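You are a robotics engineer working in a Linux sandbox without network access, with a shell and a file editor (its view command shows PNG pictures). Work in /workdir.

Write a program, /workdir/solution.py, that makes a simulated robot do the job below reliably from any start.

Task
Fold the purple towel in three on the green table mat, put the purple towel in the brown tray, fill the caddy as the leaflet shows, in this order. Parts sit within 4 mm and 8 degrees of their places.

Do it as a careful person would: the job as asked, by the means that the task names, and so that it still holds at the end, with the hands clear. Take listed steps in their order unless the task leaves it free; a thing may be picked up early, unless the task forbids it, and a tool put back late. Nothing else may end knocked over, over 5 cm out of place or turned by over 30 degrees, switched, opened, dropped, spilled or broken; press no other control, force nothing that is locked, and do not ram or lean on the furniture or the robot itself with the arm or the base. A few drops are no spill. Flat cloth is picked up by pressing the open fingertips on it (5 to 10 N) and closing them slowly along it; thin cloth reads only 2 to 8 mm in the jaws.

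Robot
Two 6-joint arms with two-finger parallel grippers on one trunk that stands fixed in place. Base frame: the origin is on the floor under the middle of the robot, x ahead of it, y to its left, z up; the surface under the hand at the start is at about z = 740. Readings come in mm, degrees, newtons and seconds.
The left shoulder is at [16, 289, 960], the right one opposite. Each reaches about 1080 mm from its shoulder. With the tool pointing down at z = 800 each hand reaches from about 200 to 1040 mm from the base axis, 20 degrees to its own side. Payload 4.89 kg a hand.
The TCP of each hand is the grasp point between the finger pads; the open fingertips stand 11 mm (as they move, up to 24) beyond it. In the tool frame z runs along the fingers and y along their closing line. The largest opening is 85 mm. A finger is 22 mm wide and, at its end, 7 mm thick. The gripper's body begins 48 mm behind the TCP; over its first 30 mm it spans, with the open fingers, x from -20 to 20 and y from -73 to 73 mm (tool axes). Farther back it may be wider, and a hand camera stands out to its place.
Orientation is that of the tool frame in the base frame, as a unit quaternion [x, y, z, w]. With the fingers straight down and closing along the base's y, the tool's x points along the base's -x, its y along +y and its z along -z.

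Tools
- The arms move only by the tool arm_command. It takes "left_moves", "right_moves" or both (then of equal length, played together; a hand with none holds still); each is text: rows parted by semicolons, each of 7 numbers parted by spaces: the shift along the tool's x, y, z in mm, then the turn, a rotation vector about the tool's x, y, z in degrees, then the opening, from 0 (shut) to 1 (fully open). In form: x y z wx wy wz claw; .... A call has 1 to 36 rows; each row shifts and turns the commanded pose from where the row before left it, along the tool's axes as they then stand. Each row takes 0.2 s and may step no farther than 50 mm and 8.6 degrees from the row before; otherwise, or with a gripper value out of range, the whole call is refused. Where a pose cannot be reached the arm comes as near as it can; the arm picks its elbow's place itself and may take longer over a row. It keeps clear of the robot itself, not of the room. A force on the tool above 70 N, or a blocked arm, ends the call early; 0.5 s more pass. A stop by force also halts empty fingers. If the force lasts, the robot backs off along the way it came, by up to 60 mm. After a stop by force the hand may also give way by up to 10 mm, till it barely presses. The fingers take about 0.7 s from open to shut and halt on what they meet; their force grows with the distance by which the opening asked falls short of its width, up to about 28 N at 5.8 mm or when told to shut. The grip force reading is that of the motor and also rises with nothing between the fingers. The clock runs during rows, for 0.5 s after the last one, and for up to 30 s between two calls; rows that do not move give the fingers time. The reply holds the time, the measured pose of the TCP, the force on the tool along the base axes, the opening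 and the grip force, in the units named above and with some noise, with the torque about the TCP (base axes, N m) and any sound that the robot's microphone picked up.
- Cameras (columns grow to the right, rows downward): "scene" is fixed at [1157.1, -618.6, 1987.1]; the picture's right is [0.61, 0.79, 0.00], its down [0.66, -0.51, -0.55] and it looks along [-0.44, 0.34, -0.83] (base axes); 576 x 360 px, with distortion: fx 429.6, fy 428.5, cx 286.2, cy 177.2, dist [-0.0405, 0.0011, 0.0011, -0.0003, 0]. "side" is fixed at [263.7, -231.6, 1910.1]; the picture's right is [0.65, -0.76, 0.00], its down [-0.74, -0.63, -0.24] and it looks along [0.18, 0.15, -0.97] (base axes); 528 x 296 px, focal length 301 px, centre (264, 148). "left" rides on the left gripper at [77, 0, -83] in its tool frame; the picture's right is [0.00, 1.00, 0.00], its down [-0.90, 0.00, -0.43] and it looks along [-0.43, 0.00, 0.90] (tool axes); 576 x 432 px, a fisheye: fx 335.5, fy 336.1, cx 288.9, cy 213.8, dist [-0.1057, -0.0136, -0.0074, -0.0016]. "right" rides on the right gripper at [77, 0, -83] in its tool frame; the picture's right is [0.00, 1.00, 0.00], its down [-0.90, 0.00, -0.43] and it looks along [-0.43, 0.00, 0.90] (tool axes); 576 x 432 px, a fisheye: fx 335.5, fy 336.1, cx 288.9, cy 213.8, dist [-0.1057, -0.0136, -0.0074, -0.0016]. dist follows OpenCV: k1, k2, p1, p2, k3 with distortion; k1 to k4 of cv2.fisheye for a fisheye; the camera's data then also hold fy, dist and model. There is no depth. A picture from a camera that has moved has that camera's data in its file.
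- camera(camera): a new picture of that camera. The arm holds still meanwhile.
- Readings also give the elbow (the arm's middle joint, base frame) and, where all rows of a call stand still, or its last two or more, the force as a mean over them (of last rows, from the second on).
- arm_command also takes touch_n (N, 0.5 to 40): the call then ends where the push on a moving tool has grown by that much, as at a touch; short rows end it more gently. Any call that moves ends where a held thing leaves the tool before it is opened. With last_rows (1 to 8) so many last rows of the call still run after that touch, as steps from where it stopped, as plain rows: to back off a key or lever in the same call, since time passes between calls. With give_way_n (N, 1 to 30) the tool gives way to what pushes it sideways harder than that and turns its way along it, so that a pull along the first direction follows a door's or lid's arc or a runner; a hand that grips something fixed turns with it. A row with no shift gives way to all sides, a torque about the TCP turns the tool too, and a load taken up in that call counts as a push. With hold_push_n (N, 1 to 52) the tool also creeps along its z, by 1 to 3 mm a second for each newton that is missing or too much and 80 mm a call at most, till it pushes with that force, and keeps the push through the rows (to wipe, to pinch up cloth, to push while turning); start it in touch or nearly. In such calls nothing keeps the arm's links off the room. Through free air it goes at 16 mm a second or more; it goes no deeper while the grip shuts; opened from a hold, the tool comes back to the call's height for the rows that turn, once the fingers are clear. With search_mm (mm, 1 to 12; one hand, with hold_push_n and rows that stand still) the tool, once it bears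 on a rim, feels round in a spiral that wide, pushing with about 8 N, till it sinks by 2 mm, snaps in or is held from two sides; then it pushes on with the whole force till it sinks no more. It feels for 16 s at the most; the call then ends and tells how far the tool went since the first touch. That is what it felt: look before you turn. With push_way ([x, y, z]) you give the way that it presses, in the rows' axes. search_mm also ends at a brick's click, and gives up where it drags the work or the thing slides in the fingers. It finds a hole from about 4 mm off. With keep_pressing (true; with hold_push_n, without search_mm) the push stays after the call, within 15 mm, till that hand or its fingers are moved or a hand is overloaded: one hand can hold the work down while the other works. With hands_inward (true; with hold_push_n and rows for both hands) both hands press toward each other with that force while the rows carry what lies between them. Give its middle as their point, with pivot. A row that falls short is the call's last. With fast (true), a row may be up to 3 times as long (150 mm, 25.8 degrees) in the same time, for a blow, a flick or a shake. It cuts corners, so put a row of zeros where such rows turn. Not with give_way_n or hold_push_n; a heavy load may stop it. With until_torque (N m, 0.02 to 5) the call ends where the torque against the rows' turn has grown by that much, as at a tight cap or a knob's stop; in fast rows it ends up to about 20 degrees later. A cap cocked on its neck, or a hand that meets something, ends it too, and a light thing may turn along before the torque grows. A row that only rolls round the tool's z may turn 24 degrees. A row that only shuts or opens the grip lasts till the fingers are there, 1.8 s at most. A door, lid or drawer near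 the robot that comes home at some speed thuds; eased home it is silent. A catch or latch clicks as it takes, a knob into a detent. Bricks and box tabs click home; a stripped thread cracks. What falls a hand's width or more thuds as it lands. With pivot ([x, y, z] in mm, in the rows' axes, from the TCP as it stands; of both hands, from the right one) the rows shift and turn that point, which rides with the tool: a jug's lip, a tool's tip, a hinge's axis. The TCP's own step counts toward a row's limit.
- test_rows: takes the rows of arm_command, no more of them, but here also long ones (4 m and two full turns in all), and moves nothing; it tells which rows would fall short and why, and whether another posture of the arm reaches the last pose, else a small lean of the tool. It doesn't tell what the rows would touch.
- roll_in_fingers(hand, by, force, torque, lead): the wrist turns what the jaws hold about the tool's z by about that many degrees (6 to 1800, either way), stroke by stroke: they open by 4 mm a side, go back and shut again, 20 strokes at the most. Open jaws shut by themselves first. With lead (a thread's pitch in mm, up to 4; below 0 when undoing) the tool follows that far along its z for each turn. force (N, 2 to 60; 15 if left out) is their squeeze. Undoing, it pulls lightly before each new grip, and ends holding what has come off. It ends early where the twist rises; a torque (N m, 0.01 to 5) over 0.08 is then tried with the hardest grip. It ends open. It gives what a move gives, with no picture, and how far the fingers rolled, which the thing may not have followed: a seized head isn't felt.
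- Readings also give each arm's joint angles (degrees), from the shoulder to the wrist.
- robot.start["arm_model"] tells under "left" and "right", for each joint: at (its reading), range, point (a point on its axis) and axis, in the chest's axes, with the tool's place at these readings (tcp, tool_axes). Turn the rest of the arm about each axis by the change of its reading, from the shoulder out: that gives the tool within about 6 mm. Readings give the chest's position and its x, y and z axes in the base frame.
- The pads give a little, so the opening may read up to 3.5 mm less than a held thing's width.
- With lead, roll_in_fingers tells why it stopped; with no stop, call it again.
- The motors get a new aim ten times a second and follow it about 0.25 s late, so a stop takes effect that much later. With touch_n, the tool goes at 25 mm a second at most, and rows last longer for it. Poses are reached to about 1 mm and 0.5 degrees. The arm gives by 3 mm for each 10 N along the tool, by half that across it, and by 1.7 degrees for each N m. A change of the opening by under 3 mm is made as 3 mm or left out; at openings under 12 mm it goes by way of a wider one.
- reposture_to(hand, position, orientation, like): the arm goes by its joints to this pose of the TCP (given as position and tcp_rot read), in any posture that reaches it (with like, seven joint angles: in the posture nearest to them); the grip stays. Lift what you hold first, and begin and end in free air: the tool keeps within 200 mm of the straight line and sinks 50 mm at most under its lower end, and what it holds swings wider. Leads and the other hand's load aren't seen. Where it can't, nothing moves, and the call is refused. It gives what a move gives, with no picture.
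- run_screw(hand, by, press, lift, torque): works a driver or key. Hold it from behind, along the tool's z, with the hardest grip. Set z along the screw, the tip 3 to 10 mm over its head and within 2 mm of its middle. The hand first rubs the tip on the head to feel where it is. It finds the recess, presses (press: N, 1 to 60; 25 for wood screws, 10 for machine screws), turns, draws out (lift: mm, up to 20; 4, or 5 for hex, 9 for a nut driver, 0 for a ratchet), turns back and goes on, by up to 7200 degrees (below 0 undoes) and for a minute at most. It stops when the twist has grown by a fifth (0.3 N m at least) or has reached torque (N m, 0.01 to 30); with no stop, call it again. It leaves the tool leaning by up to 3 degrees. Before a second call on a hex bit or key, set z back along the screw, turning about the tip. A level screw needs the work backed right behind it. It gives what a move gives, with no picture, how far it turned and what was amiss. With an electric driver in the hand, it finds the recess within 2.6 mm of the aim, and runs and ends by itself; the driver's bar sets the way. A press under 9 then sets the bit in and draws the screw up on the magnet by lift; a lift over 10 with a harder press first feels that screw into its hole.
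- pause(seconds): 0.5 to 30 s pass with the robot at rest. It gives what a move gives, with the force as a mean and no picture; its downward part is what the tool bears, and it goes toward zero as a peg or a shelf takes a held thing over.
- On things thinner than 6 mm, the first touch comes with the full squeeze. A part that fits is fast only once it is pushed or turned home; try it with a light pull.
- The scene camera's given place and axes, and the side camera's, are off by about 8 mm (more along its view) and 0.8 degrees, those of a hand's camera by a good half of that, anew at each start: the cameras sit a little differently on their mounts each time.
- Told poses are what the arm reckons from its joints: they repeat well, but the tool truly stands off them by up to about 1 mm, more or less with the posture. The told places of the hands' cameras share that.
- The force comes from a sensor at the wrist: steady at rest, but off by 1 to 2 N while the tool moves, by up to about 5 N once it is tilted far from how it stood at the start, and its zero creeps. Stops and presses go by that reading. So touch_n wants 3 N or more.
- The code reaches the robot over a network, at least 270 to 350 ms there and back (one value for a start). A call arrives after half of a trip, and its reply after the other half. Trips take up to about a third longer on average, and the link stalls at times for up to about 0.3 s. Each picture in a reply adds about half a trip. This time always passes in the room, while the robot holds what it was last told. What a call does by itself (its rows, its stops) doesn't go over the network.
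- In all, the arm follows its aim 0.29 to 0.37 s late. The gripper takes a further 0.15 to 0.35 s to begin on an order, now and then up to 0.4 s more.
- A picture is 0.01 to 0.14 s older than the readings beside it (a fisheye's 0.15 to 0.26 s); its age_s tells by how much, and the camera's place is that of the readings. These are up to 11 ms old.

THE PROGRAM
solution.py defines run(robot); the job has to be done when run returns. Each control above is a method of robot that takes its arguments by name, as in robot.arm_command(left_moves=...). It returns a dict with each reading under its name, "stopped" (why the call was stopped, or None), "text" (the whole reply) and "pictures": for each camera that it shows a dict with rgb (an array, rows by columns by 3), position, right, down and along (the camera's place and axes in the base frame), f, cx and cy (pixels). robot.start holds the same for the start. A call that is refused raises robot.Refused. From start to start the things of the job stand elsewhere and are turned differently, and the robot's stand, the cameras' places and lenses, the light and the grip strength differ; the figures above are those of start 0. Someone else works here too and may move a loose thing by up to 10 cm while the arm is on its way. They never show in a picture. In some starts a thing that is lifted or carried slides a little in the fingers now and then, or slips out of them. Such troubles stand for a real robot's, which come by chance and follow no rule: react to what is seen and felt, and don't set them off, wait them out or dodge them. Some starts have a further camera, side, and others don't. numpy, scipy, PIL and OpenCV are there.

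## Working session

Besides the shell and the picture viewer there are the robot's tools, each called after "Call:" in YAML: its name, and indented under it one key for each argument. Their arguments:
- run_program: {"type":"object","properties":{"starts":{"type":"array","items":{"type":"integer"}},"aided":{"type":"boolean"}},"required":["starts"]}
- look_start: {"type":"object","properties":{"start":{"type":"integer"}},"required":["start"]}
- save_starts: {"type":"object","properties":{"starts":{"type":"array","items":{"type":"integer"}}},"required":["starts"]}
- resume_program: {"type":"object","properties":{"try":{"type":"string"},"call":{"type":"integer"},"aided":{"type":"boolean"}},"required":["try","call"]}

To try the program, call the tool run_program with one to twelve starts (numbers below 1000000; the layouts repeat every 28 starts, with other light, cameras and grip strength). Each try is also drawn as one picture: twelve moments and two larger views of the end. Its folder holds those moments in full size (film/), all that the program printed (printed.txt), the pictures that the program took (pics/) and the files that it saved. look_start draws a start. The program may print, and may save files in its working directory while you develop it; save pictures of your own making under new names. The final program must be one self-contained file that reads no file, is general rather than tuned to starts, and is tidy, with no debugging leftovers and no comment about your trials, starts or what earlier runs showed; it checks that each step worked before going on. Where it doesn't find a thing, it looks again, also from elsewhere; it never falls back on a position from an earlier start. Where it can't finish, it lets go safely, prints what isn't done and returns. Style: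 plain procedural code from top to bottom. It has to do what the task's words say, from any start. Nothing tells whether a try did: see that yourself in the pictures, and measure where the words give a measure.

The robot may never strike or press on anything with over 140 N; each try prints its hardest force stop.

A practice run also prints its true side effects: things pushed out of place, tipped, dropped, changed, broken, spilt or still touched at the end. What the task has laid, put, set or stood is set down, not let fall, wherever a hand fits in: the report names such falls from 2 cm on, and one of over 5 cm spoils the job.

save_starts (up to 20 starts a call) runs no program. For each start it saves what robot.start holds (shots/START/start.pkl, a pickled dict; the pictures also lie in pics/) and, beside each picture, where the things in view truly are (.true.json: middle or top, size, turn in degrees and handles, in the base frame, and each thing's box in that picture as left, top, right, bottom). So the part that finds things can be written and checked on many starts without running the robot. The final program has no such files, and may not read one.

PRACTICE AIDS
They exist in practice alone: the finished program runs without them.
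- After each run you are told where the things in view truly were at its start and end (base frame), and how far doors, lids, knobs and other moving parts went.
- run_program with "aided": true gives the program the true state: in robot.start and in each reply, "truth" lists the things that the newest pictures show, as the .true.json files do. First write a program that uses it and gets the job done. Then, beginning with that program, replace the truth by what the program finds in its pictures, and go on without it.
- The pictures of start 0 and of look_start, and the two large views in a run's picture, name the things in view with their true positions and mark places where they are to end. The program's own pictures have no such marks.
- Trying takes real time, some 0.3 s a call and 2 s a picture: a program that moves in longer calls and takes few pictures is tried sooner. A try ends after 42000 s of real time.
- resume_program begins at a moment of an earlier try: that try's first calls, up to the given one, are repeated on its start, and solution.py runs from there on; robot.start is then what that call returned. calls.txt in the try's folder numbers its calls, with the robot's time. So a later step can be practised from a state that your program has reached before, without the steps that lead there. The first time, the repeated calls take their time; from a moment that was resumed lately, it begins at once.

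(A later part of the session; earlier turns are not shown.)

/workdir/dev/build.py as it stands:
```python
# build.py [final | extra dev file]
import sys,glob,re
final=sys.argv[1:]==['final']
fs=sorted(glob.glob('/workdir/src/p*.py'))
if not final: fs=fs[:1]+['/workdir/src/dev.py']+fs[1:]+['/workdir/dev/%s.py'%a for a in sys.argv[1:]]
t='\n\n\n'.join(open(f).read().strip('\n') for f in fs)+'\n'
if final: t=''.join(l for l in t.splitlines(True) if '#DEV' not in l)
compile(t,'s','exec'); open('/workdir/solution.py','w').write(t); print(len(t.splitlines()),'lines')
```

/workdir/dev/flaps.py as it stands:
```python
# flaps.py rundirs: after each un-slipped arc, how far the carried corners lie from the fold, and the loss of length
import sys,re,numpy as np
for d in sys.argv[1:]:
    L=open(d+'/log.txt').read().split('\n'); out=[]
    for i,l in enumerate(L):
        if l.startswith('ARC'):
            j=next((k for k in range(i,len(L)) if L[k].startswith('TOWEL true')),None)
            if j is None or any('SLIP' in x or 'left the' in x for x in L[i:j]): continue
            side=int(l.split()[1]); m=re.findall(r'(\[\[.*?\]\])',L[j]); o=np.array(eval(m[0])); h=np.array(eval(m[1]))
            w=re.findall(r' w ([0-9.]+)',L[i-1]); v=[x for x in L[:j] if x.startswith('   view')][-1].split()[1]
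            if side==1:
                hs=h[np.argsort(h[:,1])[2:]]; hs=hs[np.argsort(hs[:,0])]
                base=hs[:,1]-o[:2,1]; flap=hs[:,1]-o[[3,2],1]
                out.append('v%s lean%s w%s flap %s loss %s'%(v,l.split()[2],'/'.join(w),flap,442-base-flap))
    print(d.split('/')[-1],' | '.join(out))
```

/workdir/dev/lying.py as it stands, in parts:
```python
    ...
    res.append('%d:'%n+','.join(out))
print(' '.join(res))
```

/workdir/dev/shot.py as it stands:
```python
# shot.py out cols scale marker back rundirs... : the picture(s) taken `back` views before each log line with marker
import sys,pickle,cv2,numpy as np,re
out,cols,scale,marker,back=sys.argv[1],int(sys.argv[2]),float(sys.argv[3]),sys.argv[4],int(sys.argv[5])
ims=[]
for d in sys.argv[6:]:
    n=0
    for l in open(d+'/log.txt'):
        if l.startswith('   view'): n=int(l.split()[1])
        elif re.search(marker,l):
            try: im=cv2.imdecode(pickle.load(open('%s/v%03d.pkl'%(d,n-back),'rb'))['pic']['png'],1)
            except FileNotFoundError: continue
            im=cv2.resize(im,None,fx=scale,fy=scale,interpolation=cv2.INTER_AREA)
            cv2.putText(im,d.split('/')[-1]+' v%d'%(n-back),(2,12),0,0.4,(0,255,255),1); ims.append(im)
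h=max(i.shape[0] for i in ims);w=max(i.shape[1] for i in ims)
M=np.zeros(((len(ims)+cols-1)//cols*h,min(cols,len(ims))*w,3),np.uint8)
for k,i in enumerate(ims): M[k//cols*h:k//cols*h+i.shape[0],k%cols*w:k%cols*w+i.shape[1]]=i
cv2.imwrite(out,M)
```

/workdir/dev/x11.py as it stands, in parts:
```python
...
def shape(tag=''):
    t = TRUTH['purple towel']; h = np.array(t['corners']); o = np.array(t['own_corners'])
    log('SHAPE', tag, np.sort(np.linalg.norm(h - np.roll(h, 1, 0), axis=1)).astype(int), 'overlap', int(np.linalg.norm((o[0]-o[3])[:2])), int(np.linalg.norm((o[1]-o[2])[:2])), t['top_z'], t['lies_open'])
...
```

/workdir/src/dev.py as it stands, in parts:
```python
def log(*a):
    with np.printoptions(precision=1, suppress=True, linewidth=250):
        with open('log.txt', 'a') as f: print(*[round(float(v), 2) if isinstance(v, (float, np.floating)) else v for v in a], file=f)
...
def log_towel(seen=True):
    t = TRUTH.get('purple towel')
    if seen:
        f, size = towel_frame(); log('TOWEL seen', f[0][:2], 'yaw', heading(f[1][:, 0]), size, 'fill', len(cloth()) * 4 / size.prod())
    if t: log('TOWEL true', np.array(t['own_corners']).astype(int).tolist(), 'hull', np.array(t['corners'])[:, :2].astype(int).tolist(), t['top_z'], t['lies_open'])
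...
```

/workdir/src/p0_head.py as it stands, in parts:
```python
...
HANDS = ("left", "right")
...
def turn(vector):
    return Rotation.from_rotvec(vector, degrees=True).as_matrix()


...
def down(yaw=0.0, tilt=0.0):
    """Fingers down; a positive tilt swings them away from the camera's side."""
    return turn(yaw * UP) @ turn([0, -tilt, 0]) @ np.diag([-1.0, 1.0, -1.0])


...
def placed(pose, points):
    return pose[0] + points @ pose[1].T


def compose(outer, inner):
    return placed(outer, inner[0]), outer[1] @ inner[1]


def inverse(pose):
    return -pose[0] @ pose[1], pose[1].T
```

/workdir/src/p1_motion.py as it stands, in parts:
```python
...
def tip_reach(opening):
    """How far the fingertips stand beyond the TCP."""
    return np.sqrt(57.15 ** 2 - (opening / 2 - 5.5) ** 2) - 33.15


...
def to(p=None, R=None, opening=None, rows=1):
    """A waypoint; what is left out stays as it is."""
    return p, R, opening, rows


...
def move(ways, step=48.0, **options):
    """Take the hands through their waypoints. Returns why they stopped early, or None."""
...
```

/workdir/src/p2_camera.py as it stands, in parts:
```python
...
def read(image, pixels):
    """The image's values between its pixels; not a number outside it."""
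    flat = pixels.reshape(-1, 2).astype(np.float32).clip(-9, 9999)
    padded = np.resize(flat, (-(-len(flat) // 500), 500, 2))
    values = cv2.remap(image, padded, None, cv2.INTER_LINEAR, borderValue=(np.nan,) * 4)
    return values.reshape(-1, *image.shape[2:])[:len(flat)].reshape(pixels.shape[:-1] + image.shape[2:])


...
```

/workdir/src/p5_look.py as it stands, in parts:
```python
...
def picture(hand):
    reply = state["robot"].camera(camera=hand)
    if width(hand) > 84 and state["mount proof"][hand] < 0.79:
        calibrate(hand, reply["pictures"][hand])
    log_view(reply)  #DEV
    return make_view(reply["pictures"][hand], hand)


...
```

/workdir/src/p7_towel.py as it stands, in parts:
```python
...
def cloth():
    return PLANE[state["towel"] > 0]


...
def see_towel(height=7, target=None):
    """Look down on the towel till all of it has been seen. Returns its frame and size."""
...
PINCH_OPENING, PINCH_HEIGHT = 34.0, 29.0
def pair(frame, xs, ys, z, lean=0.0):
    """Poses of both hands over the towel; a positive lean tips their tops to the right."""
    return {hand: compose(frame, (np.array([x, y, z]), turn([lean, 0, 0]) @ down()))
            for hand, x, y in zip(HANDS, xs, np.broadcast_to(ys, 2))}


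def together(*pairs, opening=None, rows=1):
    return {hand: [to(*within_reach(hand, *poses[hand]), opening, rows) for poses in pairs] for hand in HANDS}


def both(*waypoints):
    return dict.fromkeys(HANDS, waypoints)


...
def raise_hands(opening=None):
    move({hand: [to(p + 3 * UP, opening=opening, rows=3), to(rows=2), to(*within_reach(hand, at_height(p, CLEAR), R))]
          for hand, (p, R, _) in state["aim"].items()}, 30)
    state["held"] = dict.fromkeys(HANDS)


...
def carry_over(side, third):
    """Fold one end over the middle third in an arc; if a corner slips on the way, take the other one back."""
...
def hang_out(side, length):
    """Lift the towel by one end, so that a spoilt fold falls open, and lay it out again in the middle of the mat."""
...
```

View /tmp/a.png

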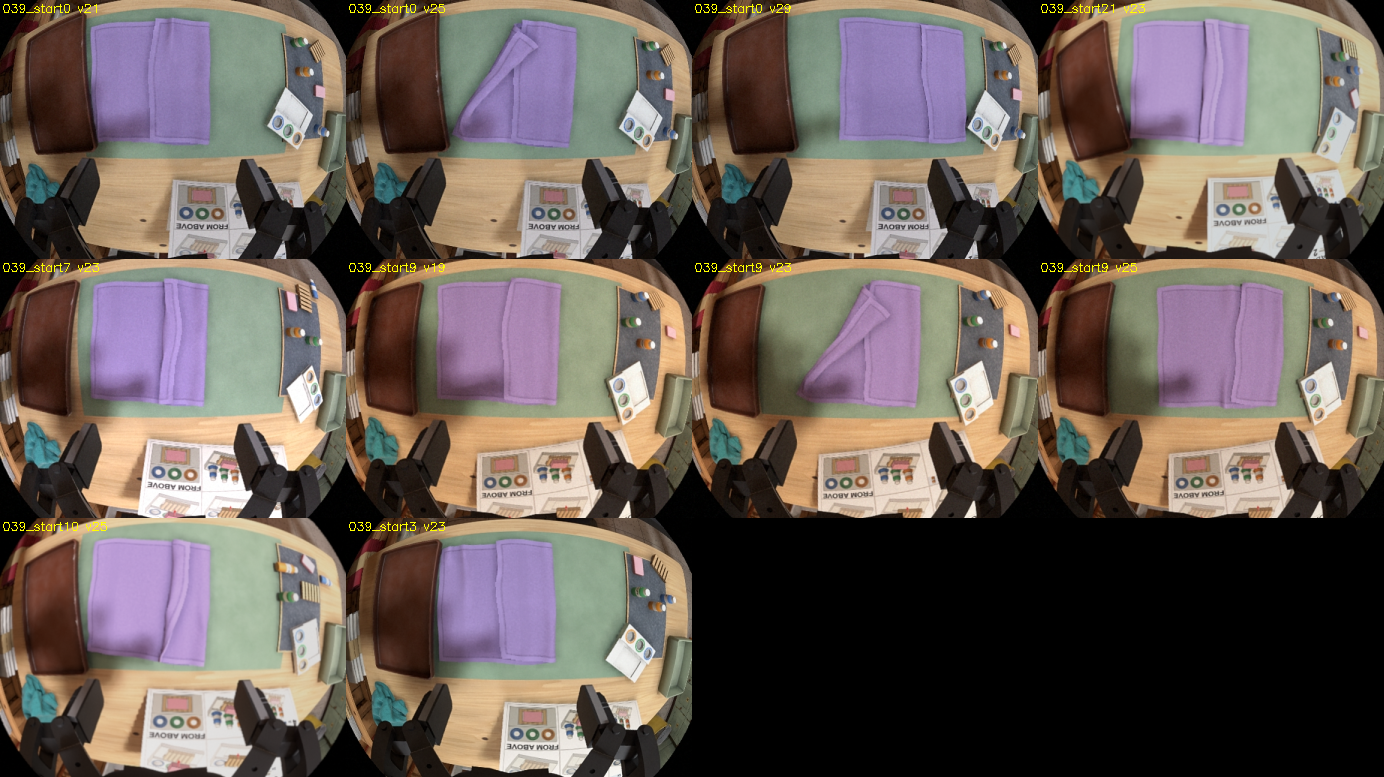

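```bash
cd /workdir && python3 - <<'EOF'
s=open('dev/flaps.py').read()
s=s.replace("    print(d.split","""            else:
                hs=h[np.argsort(h[:,1])[:2]]; hs=hs[np.argsort(hs[:,0])]; hl=h[np.argsort(h[:,1])[2:]]; hl=hl[np.argsort(hl[:,0])]
                out.append('2nd v%s lean%s top %s wide %s inner %s'%(v,l.split()[2],o[:2,1]-hs[:,1],hl[:,1]-hs[:,1],hl[:,1]-o[[3,2],1]))
    print(d.split""")
open('dev/flaps.py','w').write(s)
EOF
python3 dev/flaps.py runs/03[589]_* | grep 2nd | sed -E 's/ w[0-9./]+//g; s/ loss \[[^]]*\]//g; s/ v[0-9]+//g'; cat dev/x3.py; grep -vE "^   (t=|view|detect|found|chang)" runs/039_start18/log.txt | sed -n '/^STATE/,/^CARRY/p' | cut -c1-110
```

```text
035_start1 lean10 flap [ 56 113] | 2nd lean-30 top [135 132] wide [135 132] inner [58 81]
035_start12 lean30 flap [125 122] | 2nd lean-30 top [150 156] wide [150 156] inner [122 142]
035_start13 lean30 flap [119 121] | 2nd lean-30 top [78 88] wide [132 138] inner [107 104]
035_start14 lean30 flap [130 135] | 2nd lean-30 top [150 139] wide [150 139] inner [122 128]
035_start19 lean30 flap [138 137] | 2nd lean-30 top [141 141] wide [141 143] inner [134 133]
035_start2 lean30 flap [139 136] | 2nd lean-30 top [135 129] wide [135 136] inner [129 130]
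035_start24 lean30 flap [119 120] | 2nd lean-30 top [152 155] wide [152 155] inner [123 141]
035_start25 lean30 flap [120 116] | 2nd lean-30 top [150 151] wide [150 151] inner [130 135]
035_start6 lean30 flap [121 119] | 2nd lean-30 top [155 161] wide [155 161] inner [132 140]
035_start8 lean25 flap [ 88 124] | 2nd lean-30 top [126 134] wide [141 139] inner [125 118]
038_start1 lean10 flap [133 131] | 2nd lean-30 top [172 176] wide [172 176] inner [164 149]
038_start11 lean30 flap [130 133] | 2nd lean-30 top [144  82] wide [144 131] inner [130 108]
038_start13 lean30 flap [127 123] | 2nd lean-30 top [80 73] wide [123 136] inner [105 123]
038_start14 lean25 flap [135 133] | 2nd lean-30 top [73 89] wide [135 137] inner [122 125]
038_start17 lean30 flap [68 93] | 2nd lean-30 top [169 148] wide [169 148] inner [163 128]
038_start20 lean30 flap [136 132] | 2nd lean-30 top [146 134] wide [158 140] inner [120 130]
038_start22 lean30 flap [129 133] | 2nd lean-30 top [171 149] wide [171 156] inner [164 118]
038_start27 lean30 flap [76 59] | 2nd lean-15 top [152 152] wide [152 141] inner [128 123]
038_start3 lean20 flap [134 126] | 2nd lean-30 top [150 145] wide [150 145] inner [138 130]
038_start6 lean30 flap [126 122] | 2nd lean-30 top [133 139] wide [150 144] inner [122 121]
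039_start0 lean30 flap [125 138] | 2nd lean-30 top [164  64] wide [164 133] inner [142 106]
039_start10 lean30 flap [46 99] | 2nd lean-30 top [135 146] wide [142 140] inner [130 121]
039_start15 lean30 flap [119 117] | 2nd lean-30 top [163 169] wide [163 169] inner [155 126]
039_start16 lean30 flap [69 53] | 2nd lean-30 top [135 141] wide [145 150] inner [122 122]
039_start18 lean30 flap [59 62] | 2nd lean-30 top [149 135] wide [154 149] inner [122 138]
039_start21 lean30 flap [69 69] | 2nd lean-30 top [139 135] wide [139 138] inner [74 72]
039_start3 lean25 flap [132 130] | 2nd lean-30 top [140 150] wide [140 142] inner [122 128]
039_start4 lean30 flap [137 133] | 2nd lean-30 top [154 136] wide [164 150] inner [107 139]
039_start7 lean30 flap [68 71] | 2nd lean-30 top [136 136] wide [136 142] inner [62 77]
039_start8 lean30 flap [128 130] | 2nd lean-30 top [147 148] wide [147 148] inner [123 135]
039_start9 lean30 flap [113 124] | 2nd lean-30 top [145 139] wide [168 155] inner [106 121]
survey = truth_survey
def fill_caddy(): pass
def towel_to_tray(): pass
COUNT = []
def swing_over(ways, step):
    side = np.sign(ways['left'][0][0][1] - ways['left'][-1][0][1]); COUNT.append(side)
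    if COUNT.count(side) > 1: return move(ways, step)
    k, hand = dev_rng().integers(7, 14), HANDS[dev_rng().integers(2)]
    log('FORCED SLIP', side, k, hand)
    if move({h: w[:k] for h, w in ways.items()}, step): log('REAL SLIP'); return 'slip'
    move({hand: [to(aim(hand)[0] + 15 * UP, opening=30, rows=2), to(rows=3), to(opening=0)]})
    return 'slip'
STATE 3 458.0 256.0 252.6 236.22
PINCH 1 [-127.  129.] [192. 192.] 0
ARC 1 30 [-106.8 -106.8]
TOWEL seen [ 448. -172.] yaw 0.0 [306. 290.] fill 0.94
TOWEL true [[300, -314, 744], [599, -309, 743], [590, -89, 765], [310, -89, 755]] hull [[309, -30], [300, -314
SQUARE? 242.52 335.52 [306. 290.] 0.94
STATE 2 290.0 250.6 250.4 236.22
PINCH -1 [-130.  126.] [-124. -116.] 0
ARC -1 -30 [119. 116.]
FORCED SLIP -1.0 9 right
TOWEL seen [ 449. -180.] yaw 0.0 [304. 290.] fill 0.7
TOWEL true [[315, -324, 743], [567, -170, 761], [589, -87, 758], [308, -105, 755]] hull [[305, -47], [315, -32
SQUARE? 118.76 191.76 [304. 290.] 0.7
STATE 2 290.0 247.0 150.6 236.22
PINCH 1 [-127.  127.] [114. 124.] 0
HANG 1 332.52
TOWEL seen [460.3 -76.9] yaw 2.6 [312. 305.] fill 0.9
TOWEL true [[331, -232, 743], [626, -202, 743], [599, -64, 749], [309, -51, 748]] hull [[317, 69], [331, -232]
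STATE 2 304.96 245.17 243.55 236.22
PINCH -1 [-122.1  133. ] [-129.8 -113.4] 0
ARC -1 -30 [126.4 113.3]
TOWEL seen [458.1  -1.2] yaw 1.26 [314.1 158.7] fill 0.93
TOWEL true [[322, 70, 761], [613, 68, 767], [601, -56, 751], [307, -47, 747]] hull [[315, 75], [322, -79], [61
SQUARE? 118.76 191.76 [314.1 158.7] 0.93
TOWEL seen [458.3  -1.9] yaw 1.29 [308.4 156.4] fill 0.93
TOWEL true [[322, 70, 761], [613, 68, 767], [601, -56, 751], [307, -47, 747]] hull [[315, 75], [322, -79], [61
CARRY -1 [461.5  -1.5 740. ] [-0.8 -0.2 -0.5]
```

```bash
cd /workdir && cat > dev/x12.py <<'EOF'
survey = truth_survey
def fill_caddy(): pass
def towel_to_tray(): pass
def shot(tag):
    picture('left'); log('PIC', tag); log_towel(False)
def lay_over(frame, xs, ys, lean):
    onward, z = -np.sign(lean), PINCH_HEIGHT + 17
    shot('landed')
    move(both(to(opening=25, rows=3), to(rows=2)))
    shot('opened')
    move(together(pair(frame, xs, ys + 10 * onward, z - 2, 0.75 * lean), rows=3), 30)
    shot('10')
    move(together(pair(frame, xs, ys + 35 * onward, z - 1, 0.37 * lean), rows=2), 30)
    shot('35')
    move(together(pair(frame, xs, ys + 60 * onward, z), rows=2), 30)
    shot('60')
    raise_hands()
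    shot('raised')
def fold_in_three(depth, third):
    for _ in range(4):
        carry_over(1, third); see_towel()
        hang_out(-1, 3 * third); see_towel()
EOF
python3 dev/build.py x12
```

```text
1611 lines
```

Call:
run_program:
  starts: [27]
  aided: true

```text
start 27: the program ran to its end; ended at 512 s after 202 calls; force stops 0; side effects: none; picture: runs/055_start27/film.png
truly, at the start (base frame, mm): purple towel middle [405.0, -109.0, 743.0], its own corners [[249.0, -333.0, 744.0], [547.0, -336.0, 743.0], [555.0, 106.0, 745.0], [257.0, 109.0, 743.0]], 100% lying open; green table mat top [405.0, -110.0, 740.0], turned -90.0 degrees; tray top [401.0, -477.0, 745.0], turned -89.0 degrees; white soap caddy middle [490.0, 191.0, 759.0], turned -141.0 degrees; slatted drainer middle [256.0, 280.0, 756.0], turned -122.0 degrees; pink soap middle [341.0, 240.0, 757.0], turned 100.0 degrees; small orange bottle middle [329.0, 89.0, 781.0], turned 148.0 degrees; small green bottle middle [361.0, 162.0, 784.0], turned -72.0 degrees; small blue bottle middle [350.0, 297.0, 784.0], turned -90.0 degrees; leaflet middle [761.0, 71.0, 873.0], turned -72.0 degrees; green linen box middle [547.0, 424.0, 775.0], turned -88.0 degrees; caddy board middle [390.0, 235.0, 744.0], turned -90.0 degrees; brown tray middle [401.0, -477.0, 754.0], turned -89.0 degrees; teal t-shirt middle [740.0, -613.0, 770.0], its own corners (two of the hem, then the upper outer ends) [[686.0, -629.0, 741.0], [698.0, -567.0, 741.0], [722.0, -517.0, 741.0], [785.0, -631.0, 741.0]], the middle of its top edge [728.0, -562.0, 773.0], 21% lying open
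truly, at the end (base frame, mm): purple towel middle [409.0, -146.0, 744.0], its own corners [[250.0, -358.0, 762.0], [541.0, -356.0, 773.0], [561.0, 64.0, 743.0], [267.0, 72.0, 743.0]], 100% lying open; green table mat top [405.0, -110.0, 740.0], turned -90.0 degrees; tray top [401.0, -477.0, 745.0], turned -89.0 degrees; white soap caddy middle [490.0, 191.0, 759.0], turned -141.0 degrees; slatted drainer middle [256.0, 280.0, 756.0], turned -122.0 degrees; pink soap middle [341.0, 240.0, 757.0], turned 100.0 degrees; small orange bottle middle [287.0, 170.0, 784.0], turned 133.0 degrees; small green bottle middle [361.0, 162.0, 784.0], turned -72.0 degrees; small blue bottle middle [350.0, 297.0, 784.0], turned -90.0 degrees; brown tray middle [401.0, -477.0, 754.0], turned -89.0 degrees; green linen box middle [547.0, 424.0, 775.0], turned -88.0 degrees; caddy board middle [390.0, 235.0, 744.0], turned -90.0 degrees; teal t-shirt middle [740.0, -613.0, 770.0], its own corners (two of the hem, then the upper outer ends) [[686.0, -629.0, 741.0], [698.0, -567.0, 741.0], [722.0, -517.0, 741.0], [785.0, -631.0, 741.0]], the middle of its top edge [728.0, -562.0, 773.0], 21% lying open; banded pack of pillowcases middle [328.0, -886.0, 967.0], turned 179.0 degrees; banded pack of pillowcases middle [328.0, -886.0, 932.0], turned -178.0 degrees; banded pack of pillowcases middle [327.0, -886.0, 897.0], turned -178.0 degrees
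Done: the towel lies folded in the tray and the caddy is filled.
```

```bash
cd /workdir && d=$(ls -d runs/* | tail -1); sed -i "s/L\[k\].startswith('TOWEL true')),None)/L[k].startswith('TOWEL true') and L[k-1].startswith('TOWEL seen')),None)/" dev/flaps.py; python3 dev/flaps.py $d; python3 dev/shot.py /tmp/a.png 6 0.55 '^PIC' 0 $d
```

```text
055_start27 v15 lean30 w4.0/2.9 flap [71 72] loss [83 85] | v25 lean30 w4.0/4.0 flap [70 72] loss [81 90] | v37 lean30 w4.0/4.4 flap [67 67] loss [87 93] | v49 lean30 w4.0/4.0 flap [138 135] loss [17 24]
```

View /tmp/a.png

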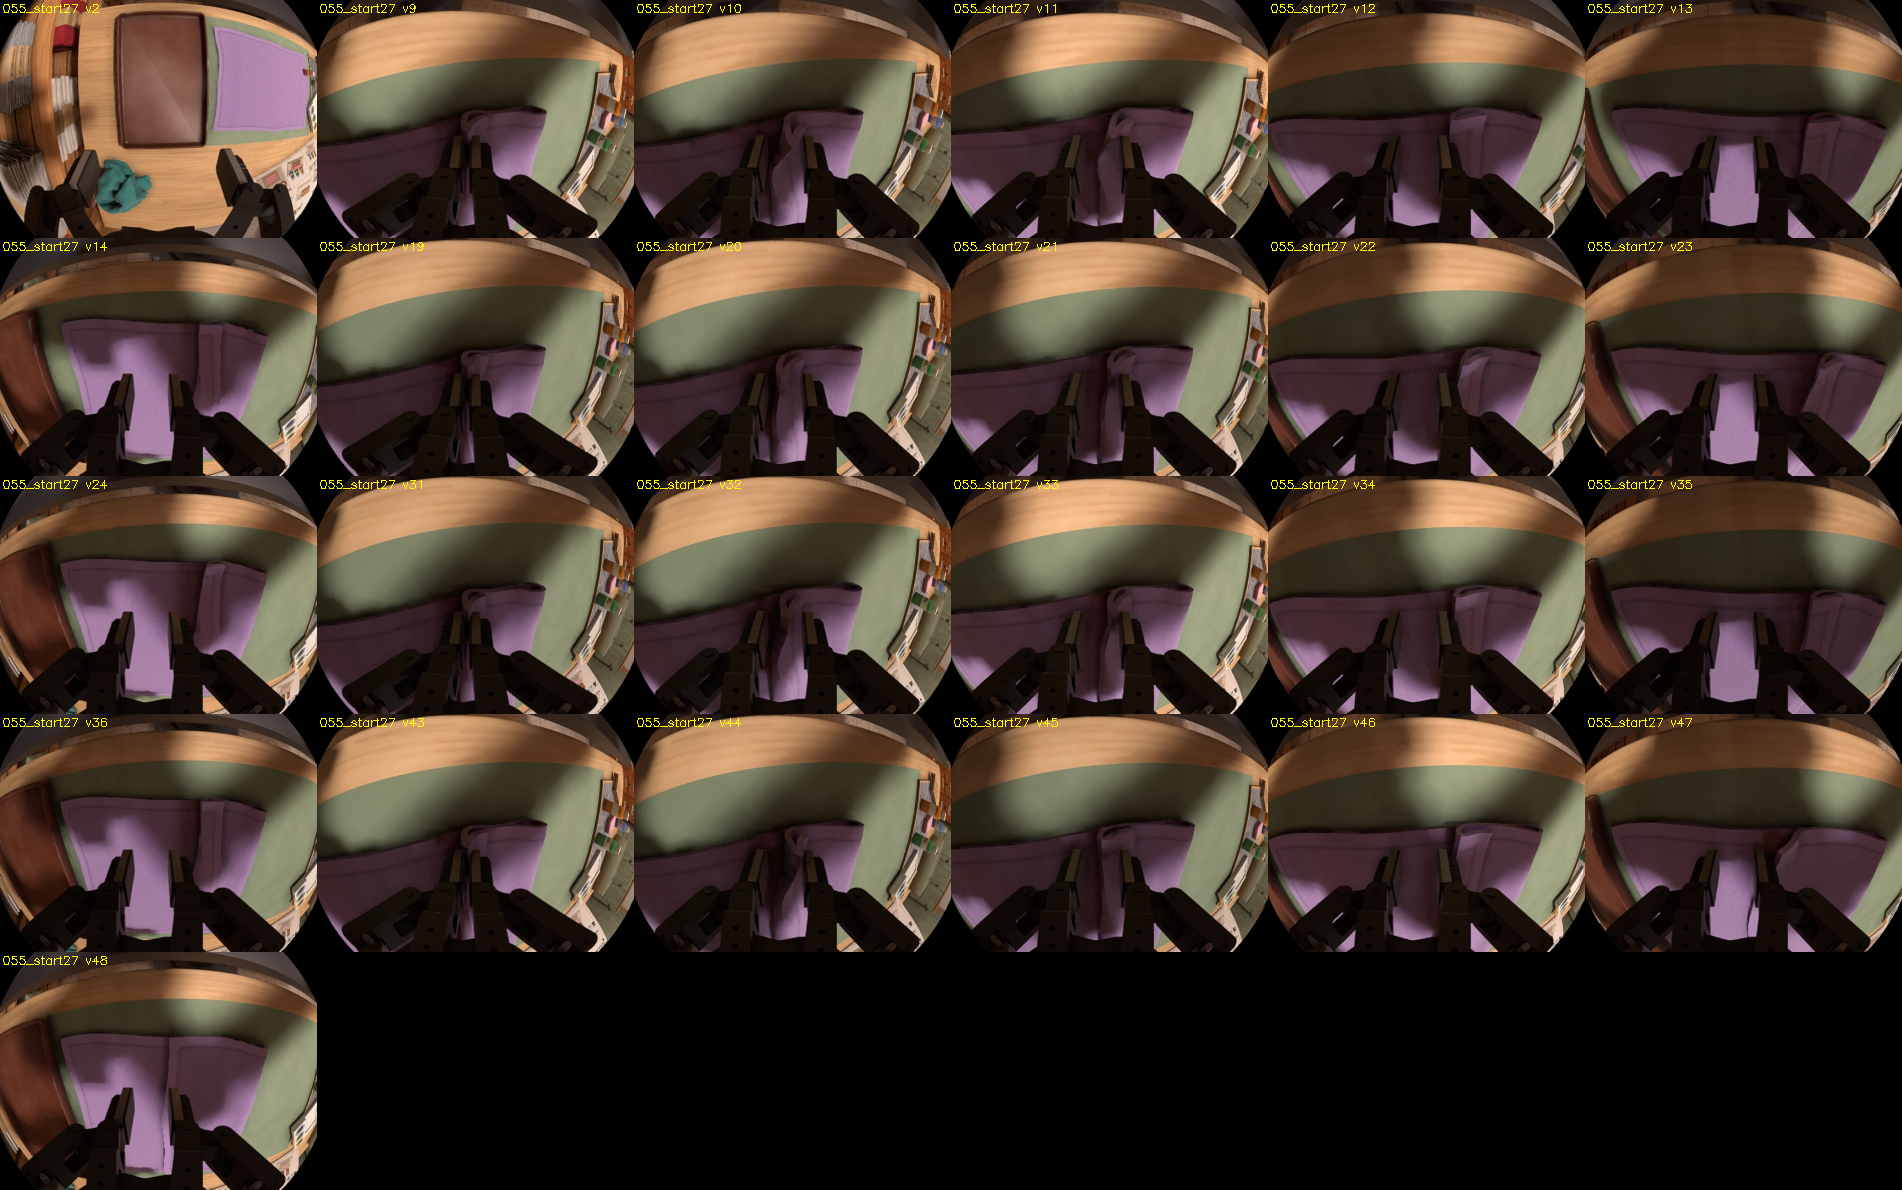

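```bash
cd /workdir && cat > dev/x12.py <<'EOF'
survey = truth_survey
def fill_caddy(): pass
def towel_to_tray(): pass
def shot(tag):
    picture('left'); log('SHOT', tag); log_towel(False)
def lay_over(frame, xs, ys, lean):
    onward = -np.sign(lean)
    z = tip_reach(12) + (13 if lean > 0 else 19)
    move(both(to(opening=25, rows=3), to(rows=2)))
    move(together(pair(frame, xs, ys + 10 * onward, z + 35, 0.7 * lean)), 30)
    move(together(pair(frame, xs, ys - 72 * onward, z + 30), pair(frame, xs, ys - 64 * onward, z), opening=12, rows=3), 30)
    shot('down')
    move(together(pair(frame, xs, ys - 20 * onward, z)), 20)
    shot('-20')
    move(together(pair(frame, xs, ys + 15 * onward, z)), 20)
    shot('15')
    move(together(pair(frame, xs, ys + 50 * onward, z + 6)), 20)
    shot('50')
    raise_hands()
    shot('raised')
def fold_in_three(depth, third):
    for _ in range(3):
        carry_over(1, third); see_towel()
        hang_out(-1, 3 * third); see_towel()
    carry_over(1, third); see_towel()
    carry_over(-1, third); see_towel()
EOF
python3 dev/build.py x12
```

```text
1615 lines
```

Call:
run_program:
  starts: [27]
  aided: true

```text
start 27: the program ran to its end; ended at 550 s after 223 calls; force stops 0; side effects: none; picture: runs/056_start27/film.png
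truly, at the start (base frame, mm): purple towel middle [405.0, -109.0, 743.0], its own corners [[249.0, -333.0, 744.0], [547.0, -336.0, 743.0], [555.0, 106.0, 745.0], [257.0, 109.0, 743.0]], 100% lying open; green table mat top [405.0, -110.0, 740.0], turned -90.0 degrees; tray top [401.0, -477.0, 745.0], turned -89.0 degrees; white soap caddy middle [490.0, 191.0, 759.0], turned -141.0 degrees; slatted drainer middle [256.0, 280.0, 756.0], turned -122.0 degrees; pink soap middle [341.0, 240.0, 757.0], turned 100.0 degrees; small orange bottle middle [329.0, 89.0, 781.0], turned 148.0 degrees; small green bottle middle [361.0, 162.0, 784.0], turned -72.0 degrees; small blue bottle middle [350.0, 297.0, 784.0], turned -90.0 degrees; leaflet middle [761.0, 71.0, 873.0], turned -72.0 degrees; green linen box middle [547.0, 424.0, 775.0], turned -88.0 degrees; caddy board middle [390.0, 235.0, 744.0], turned -90.0 degrees; brown tray middle [401.0, -477.0, 754.0], turned -89.0 degrees; teal t-shirt middle [740.0, -613.0, 770.0], its own corners (two of the hem, then the upper outer ends) [[686.0, -629.0, 741.0], [698.0, -567.0, 741.0], [722.0, -517.0, 741.0], [785.0, -631.0, 741.0]], the middle of its top edge [728.0, -562.0, 773.0], 21% lying open
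truly, at the end (base frame, mm): purple towel middle [384.0, -56.0, 753.0], its own corners [[249.0, 42.0, 757.0], [530.0, 2.0, 761.0], [514.0, -124.0, 766.0], [250.0, -35.0, 754.0]], 33% lying open; green table mat top [405.0, -110.0, 740.0], turned -90.0 degrees; tray top [401.0, -477.0, 745.0], turned -89.0 degrees; white soap caddy middle [490.0, 191.0, 759.0], turned -141.0 degrees; slatted drainer middle [256.0, 280.0, 756.0], turned -122.0 degrees; pink soap middle [341.0, 240.0, 757.0], turned 100.0 degrees; small orange bottle middle [288.0, 170.0, 784.0], turned 135.0 degrees; small green bottle middle [361.0, 162.0, 784.0], turned -72.0 degrees; small blue bottle middle [350.0, 297.0, 784.0], turned -90.0 degrees; brown tray middle [401.0, -477.0, 754.0], turned -89.0 degrees; green linen box middle [547.0, 424.0, 775.0], turned -88.0 degrees; caddy board middle [390.0, 235.0, 744.0], turned -90.0 degrees; teal t-shirt middle [740.0, -613.0, 770.0], its own corners (two of the hem, then the upper outer ends) [[686.0, -629.0, 741.0], [698.0, -567.0, 741.0], [722.0, -517.0, 741.0], [785.0, -631.0, 741.0]], the middle of its top edge [728.0, -562.0, 773.0], 21% lying open; banded pack of pillowcases middle [328.0, -886.0, 967.0], turned 179.0 degrees; banded pack of pillowcases middle [328.0, -886.0, 932.0], turned -178.0 degrees; banded pack of pillowcases middle [327.0, -886.0, 897.0], turned -178.0 degrees
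Done: the towel lies folded in the tray and the caddy is filled.
```

```bash
cd /workdir && d=$(ls -d runs/* | tail -1); python3 dev/flaps.py $d; python3 dev/shot.py /tmp/a.png 5 0.55 '^SHOT' 0 $d; python3 -c "
import cv2,numpy as np
i=cv2.imread('/tmp/a.png'); h=238; i=np.vstack([i[k*h+70:k*h+h-20] for k in range(i.shape[0]//h)]); cv2.imwrite('/tmp/a.png',(255*(i/255.)**0.6).astype('uint8'))"
```

```text
056_start27 v14 lean30 w4.0/3.2 flap [116 146] loss [68 53] | v23 lean30 w4.0/3.6 flap [136 136] loss [26 30] | v34 lean30 w4.4/4.8 flap [137 136] loss [20 36] | v45 lean30 w4.0/4.0 flap [ 79 140] loss [145  20] | 2nd v56 lean-10 top [125 147] wide [125 147] inner [ 77 126]
```

View /tmp/a.png

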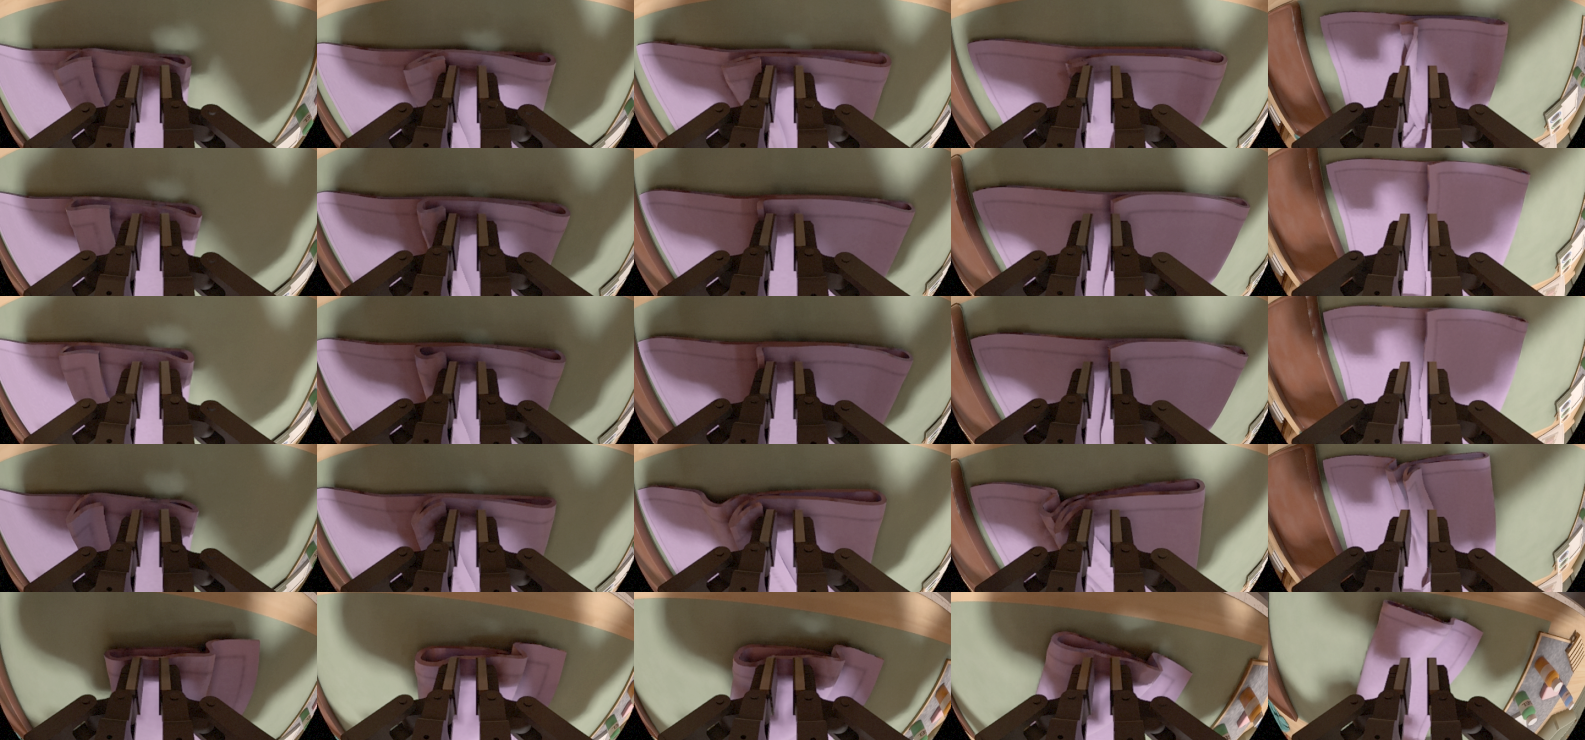

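```bash
cd /workdir && cat > dev/x12.py <<'EOF'
survey = truth_survey
def fill_caddy(): pass
def towel_to_tray(): pass
P = {}
def shot(tag):
    picture('left'); log('SHOT', tag); log_towel(False)
def lay_over(frame, xs, ys, lean):
    onward = -np.sign(lean)
    z = tip_reach(25) + P['h'] + 5 * (lean < 0)
    move(both(to(opening=25, rows=3), to(rows=2)))
    move(together(pair(frame, xs, ys, z + 8), pair(frame, xs, ys + 2 * onward, z), rows=2), 30)
    shot('down')
    move(together(pair(frame, xs, ys + 30 * onward, z)), 15)
    shot('30')
    move(together(pair(frame, xs, ys + 60 * onward, z)), 15)
    raise_hands()
    shot('raised')
def fold_in_three(depth, third):
    for h in (17, 15, 19, 17, 15, 19):
        P['h'] = h
        carry_over(1, third); see_towel()
        hang_out(-1, 3 * third); see_towel()
    P['h'] = 17
    carry_over(1, third); see_towel()
    carry_over(-1, third); see_towel()
EOF
python3 dev/build.py x12; cat > dev/l12.sh <<'EOF'
cd /workdir; d=$(ls -dt runs/* | head -${2:-1}); python3 dev/flaps.py $d | sed -E 's/ v[0-9]+ lean-?[0-9]+( w[0-9./]+)?//g'; python3 dev/shot.py /tmp/a.png $1 0.55 '^SHOT' 0 $d; python3 -c "
import cv2,numpy as np
i=cv2.imread('/tmp/a.png'); h=238; i=np.vstack([i[k*h+70:k*h+h-20] for k in range(i.shape[0]//h)]); cv2.imwrite('/tmp/a.png',(255*(i/255.)**0.6).astype('uint8'))"
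EOF
```

```text
1614 lines
```

Call:
run_program:
  starts: [27]
  aided: true

```text
start 27: the program ran to its end; ended at 903 s after 336 calls; force stops 0; side effects: none; picture: runs/057_start27/film.png
truly, at the start (base frame, mm): purple towel middle [405.0, -109.0, 743.0], its own corners [[249.0, -333.0, 744.0], [547.0, -336.0, 743.0], [555.0, 106.0, 745.0], [257.0, 109.0, 743.0]], 100% lying open; green table mat top [405.0, -110.0, 740.0], turned -90.0 degrees; tray top [401.0, -477.0, 745.0], turned -89.0 degrees; white soap caddy middle [490.0, 191.0, 759.0], turned -141.0 degrees; slatted drainer middle [256.0, 280.0, 756.0], turned -122.0 degrees; pink soap middle [341.0, 240.0, 757.0], turned 100.0 degrees; small orange bottle middle [329.0, 89.0, 781.0], turned 148.0 degrees; small green bottle middle [361.0, 162.0, 784.0], turned -72.0 degrees; small blue bottle middle [350.0, 297.0, 784.0], turned -90.0 degrees; leaflet middle [761.0, 71.0, 873.0], turned -72.0 degrees; green linen box middle [547.0, 424.0, 775.0], turned -88.0 degrees; caddy board middle [390.0, 235.0, 744.0], turned -90.0 degrees; brown tray middle [401.0, -477.0, 754.0], turned -89.0 degrees; teal t-shirt middle [740.0, -613.0, 770.0], its own corners (two of the hem, then the upper outer ends) [[686.0, -629.0, 741.0], [698.0, -567.0, 741.0], [722.0, -517.0, 741.0], [785.0, -631.0, 741.0]], the middle of its top edge [728.0, -562.0, 773.0], 21% lying open
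truly, at the end (base frame, mm): purple towel middle [411.0, -106.0, 751.0], its own corners [[266.0, -31.0, 763.0], [549.0, -24.0, 774.0], [553.0, -145.0, 759.0], [263.0, -162.0, 769.0]], 33% lying open; green table mat top [405.0, -110.0, 740.0], turned -90.0 degrees; tray top [401.0, -477.0, 745.0], turned -89.0 degrees; white soap caddy middle [490.0, 191.0, 759.0], turned -141.0 degrees; slatted drainer middle [256.0, 280.0, 756.0], turned -122.0 degrees; pink soap middle [341.0, 240.0, 757.0], turned 100.0 degrees; small orange bottle middle [288.0, 171.0, 784.0], turned 162.0 degrees; small green bottle middle [361.0, 162.0, 784.0], turned -72.0 degrees; small blue bottle middle [350.0, 297.0, 784.0], turned -90.0 degrees; brown tray middle [401.0, -477.0, 754.0], turned -89.0 degrees; green linen box middle [547.0, 424.0, 775.0], turned -88.0 degrees; caddy board middle [390.0, 235.0, 744.0], turned -90.0 degrees; teal t-shirt middle [740.0, -613.0, 770.0], its own corners (two of the hem, then the upper outer ends) [[686.0, -629.0, 741.0], [698.0, -567.0, 741.0], [722.0, -517.0, 741.0], [785.0, -631.0, 741.0]], the middle of its top edge [728.0, -562.0, 773.0], 21% lying open; banded pack of pillowcases middle [328.0, -886.0, 967.0], turned 179.0 degrees; banded pack of pillowcases middle [328.0, -886.0, 932.0], turned -178.0 degrees
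Done: the towel lies folded in the tray and the caddy is filled.
```

```bash
bash /workdir/dev/l12.sh 6
```

```text
057_start27 flap [78 83] loss [76 84] | flap [137 136] loss [27 30] | flap [72 79] loss [84 83] | flap [73 91] loss [80 73] | flap [75 93] loss [125  69] | flap [138 135] loss [17 27] | flap [137 135] loss [18 27] | 2nd top [140 141] wide [140 141] inner [131 121]
```

View /tmp/a.png

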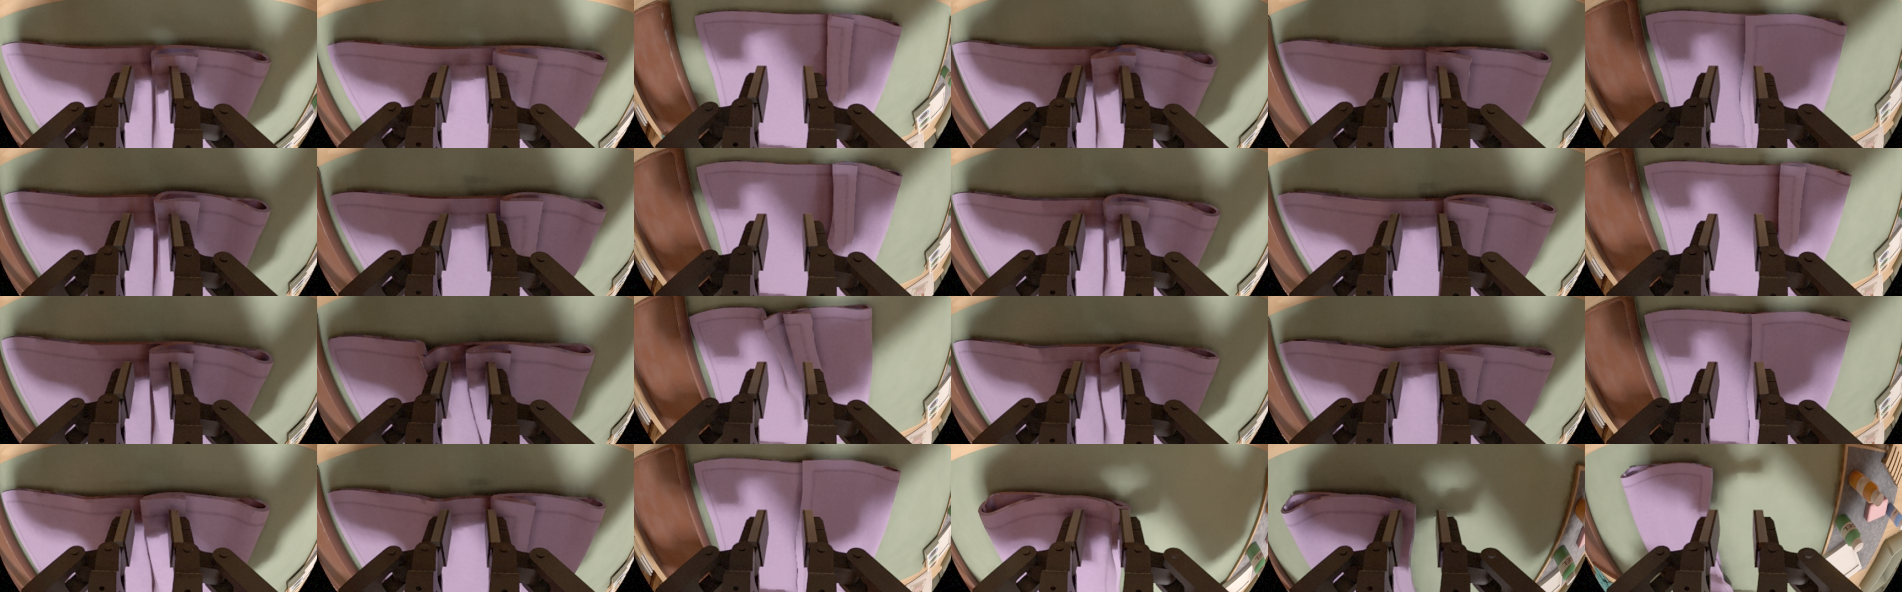

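```bash
cd /workdir && cat > dev/x12.py <<'EOF'
survey = truth_survey
def fill_caddy(): pass
def towel_to_tray(): pass
BASE = dict(yaw=0, dx=22, dy=20, op=34.0, side=1)
P = dict(BASE)
VARIANTS = dict(A=dict(yaw=45, dx=22, dy=22), B=dict(dy=14, op=28.0), C=dict(yaw=90, dx=20, dy=15), D=dict(yaw=25))
def shot(tag):
    picture('left'); log('SHOT', tag); log_towel(False)
def pair(frame, xs, ys, z, lean=0.0):
    return {hand: compose(frame, (np.array([x, y, z]), turn([lean, 0, 0]) @ down(s * P['yaw'] * P['side'])))
            for hand, x, y, s in zip(HANDS, xs, np.broadcast_to(ys, 2), (1, -1) if P['yaw'] < 80 else (-1, -1))}
def corner_holds(frame, side):
    x, y, _ = placed(inverse(frame), cloth()).T
    holds = []
    for outward in (-1, 1):
        corner = (1.3 * outward * x + side * y).argmax()
        across = outward * (np.max(outward * x[abs(y - y[corner] + 20 * side) < 10]) - P['dx'])
        holds.append((across, side * (np.max(side * y[abs(x - across) < 4]) - P['dy'])))
    return np.array(holds).T
_lay = lay_over
def lay_over(*a):
    shot('landed'); _lay(*a); shot('raised')
def use(**k):
    global PINCH_OPENING
    P.update(BASE); P.update(k); PINCH_OPENING = P['op']
def fold_in_three(depth, third):
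    for v in list(VARIANTS) * 2:
        use(**VARIANTS[v]); log('VARIANT', v)
        try: carry_over(1, third)
        except RuntimeError as e: log('VARIANT failed', e)
        see_towel(); use()
        hang_out(-1, 3 * third); see_towel()
EOF
python3 dev/build.py x12; python3 - <<'EOF'
s=open('/workdir/dev/flaps.py').read()
s=s.replace("        if l.startswith('ARC'):","        if l.startswith('VARIANT'): out.append('\\n'+l[8:])\n        if l.startswith('PINCH 1'): out.append('p')\n        if 'left the' in l or 'left it' in l: out.append('SLIPPED')\n        if l.startswith('ARC'):").replace("' | '.join","' '.join")
open('/workdir/dev/flaps.py','w').write(s)
EOF
```

```text
1621 lines
```

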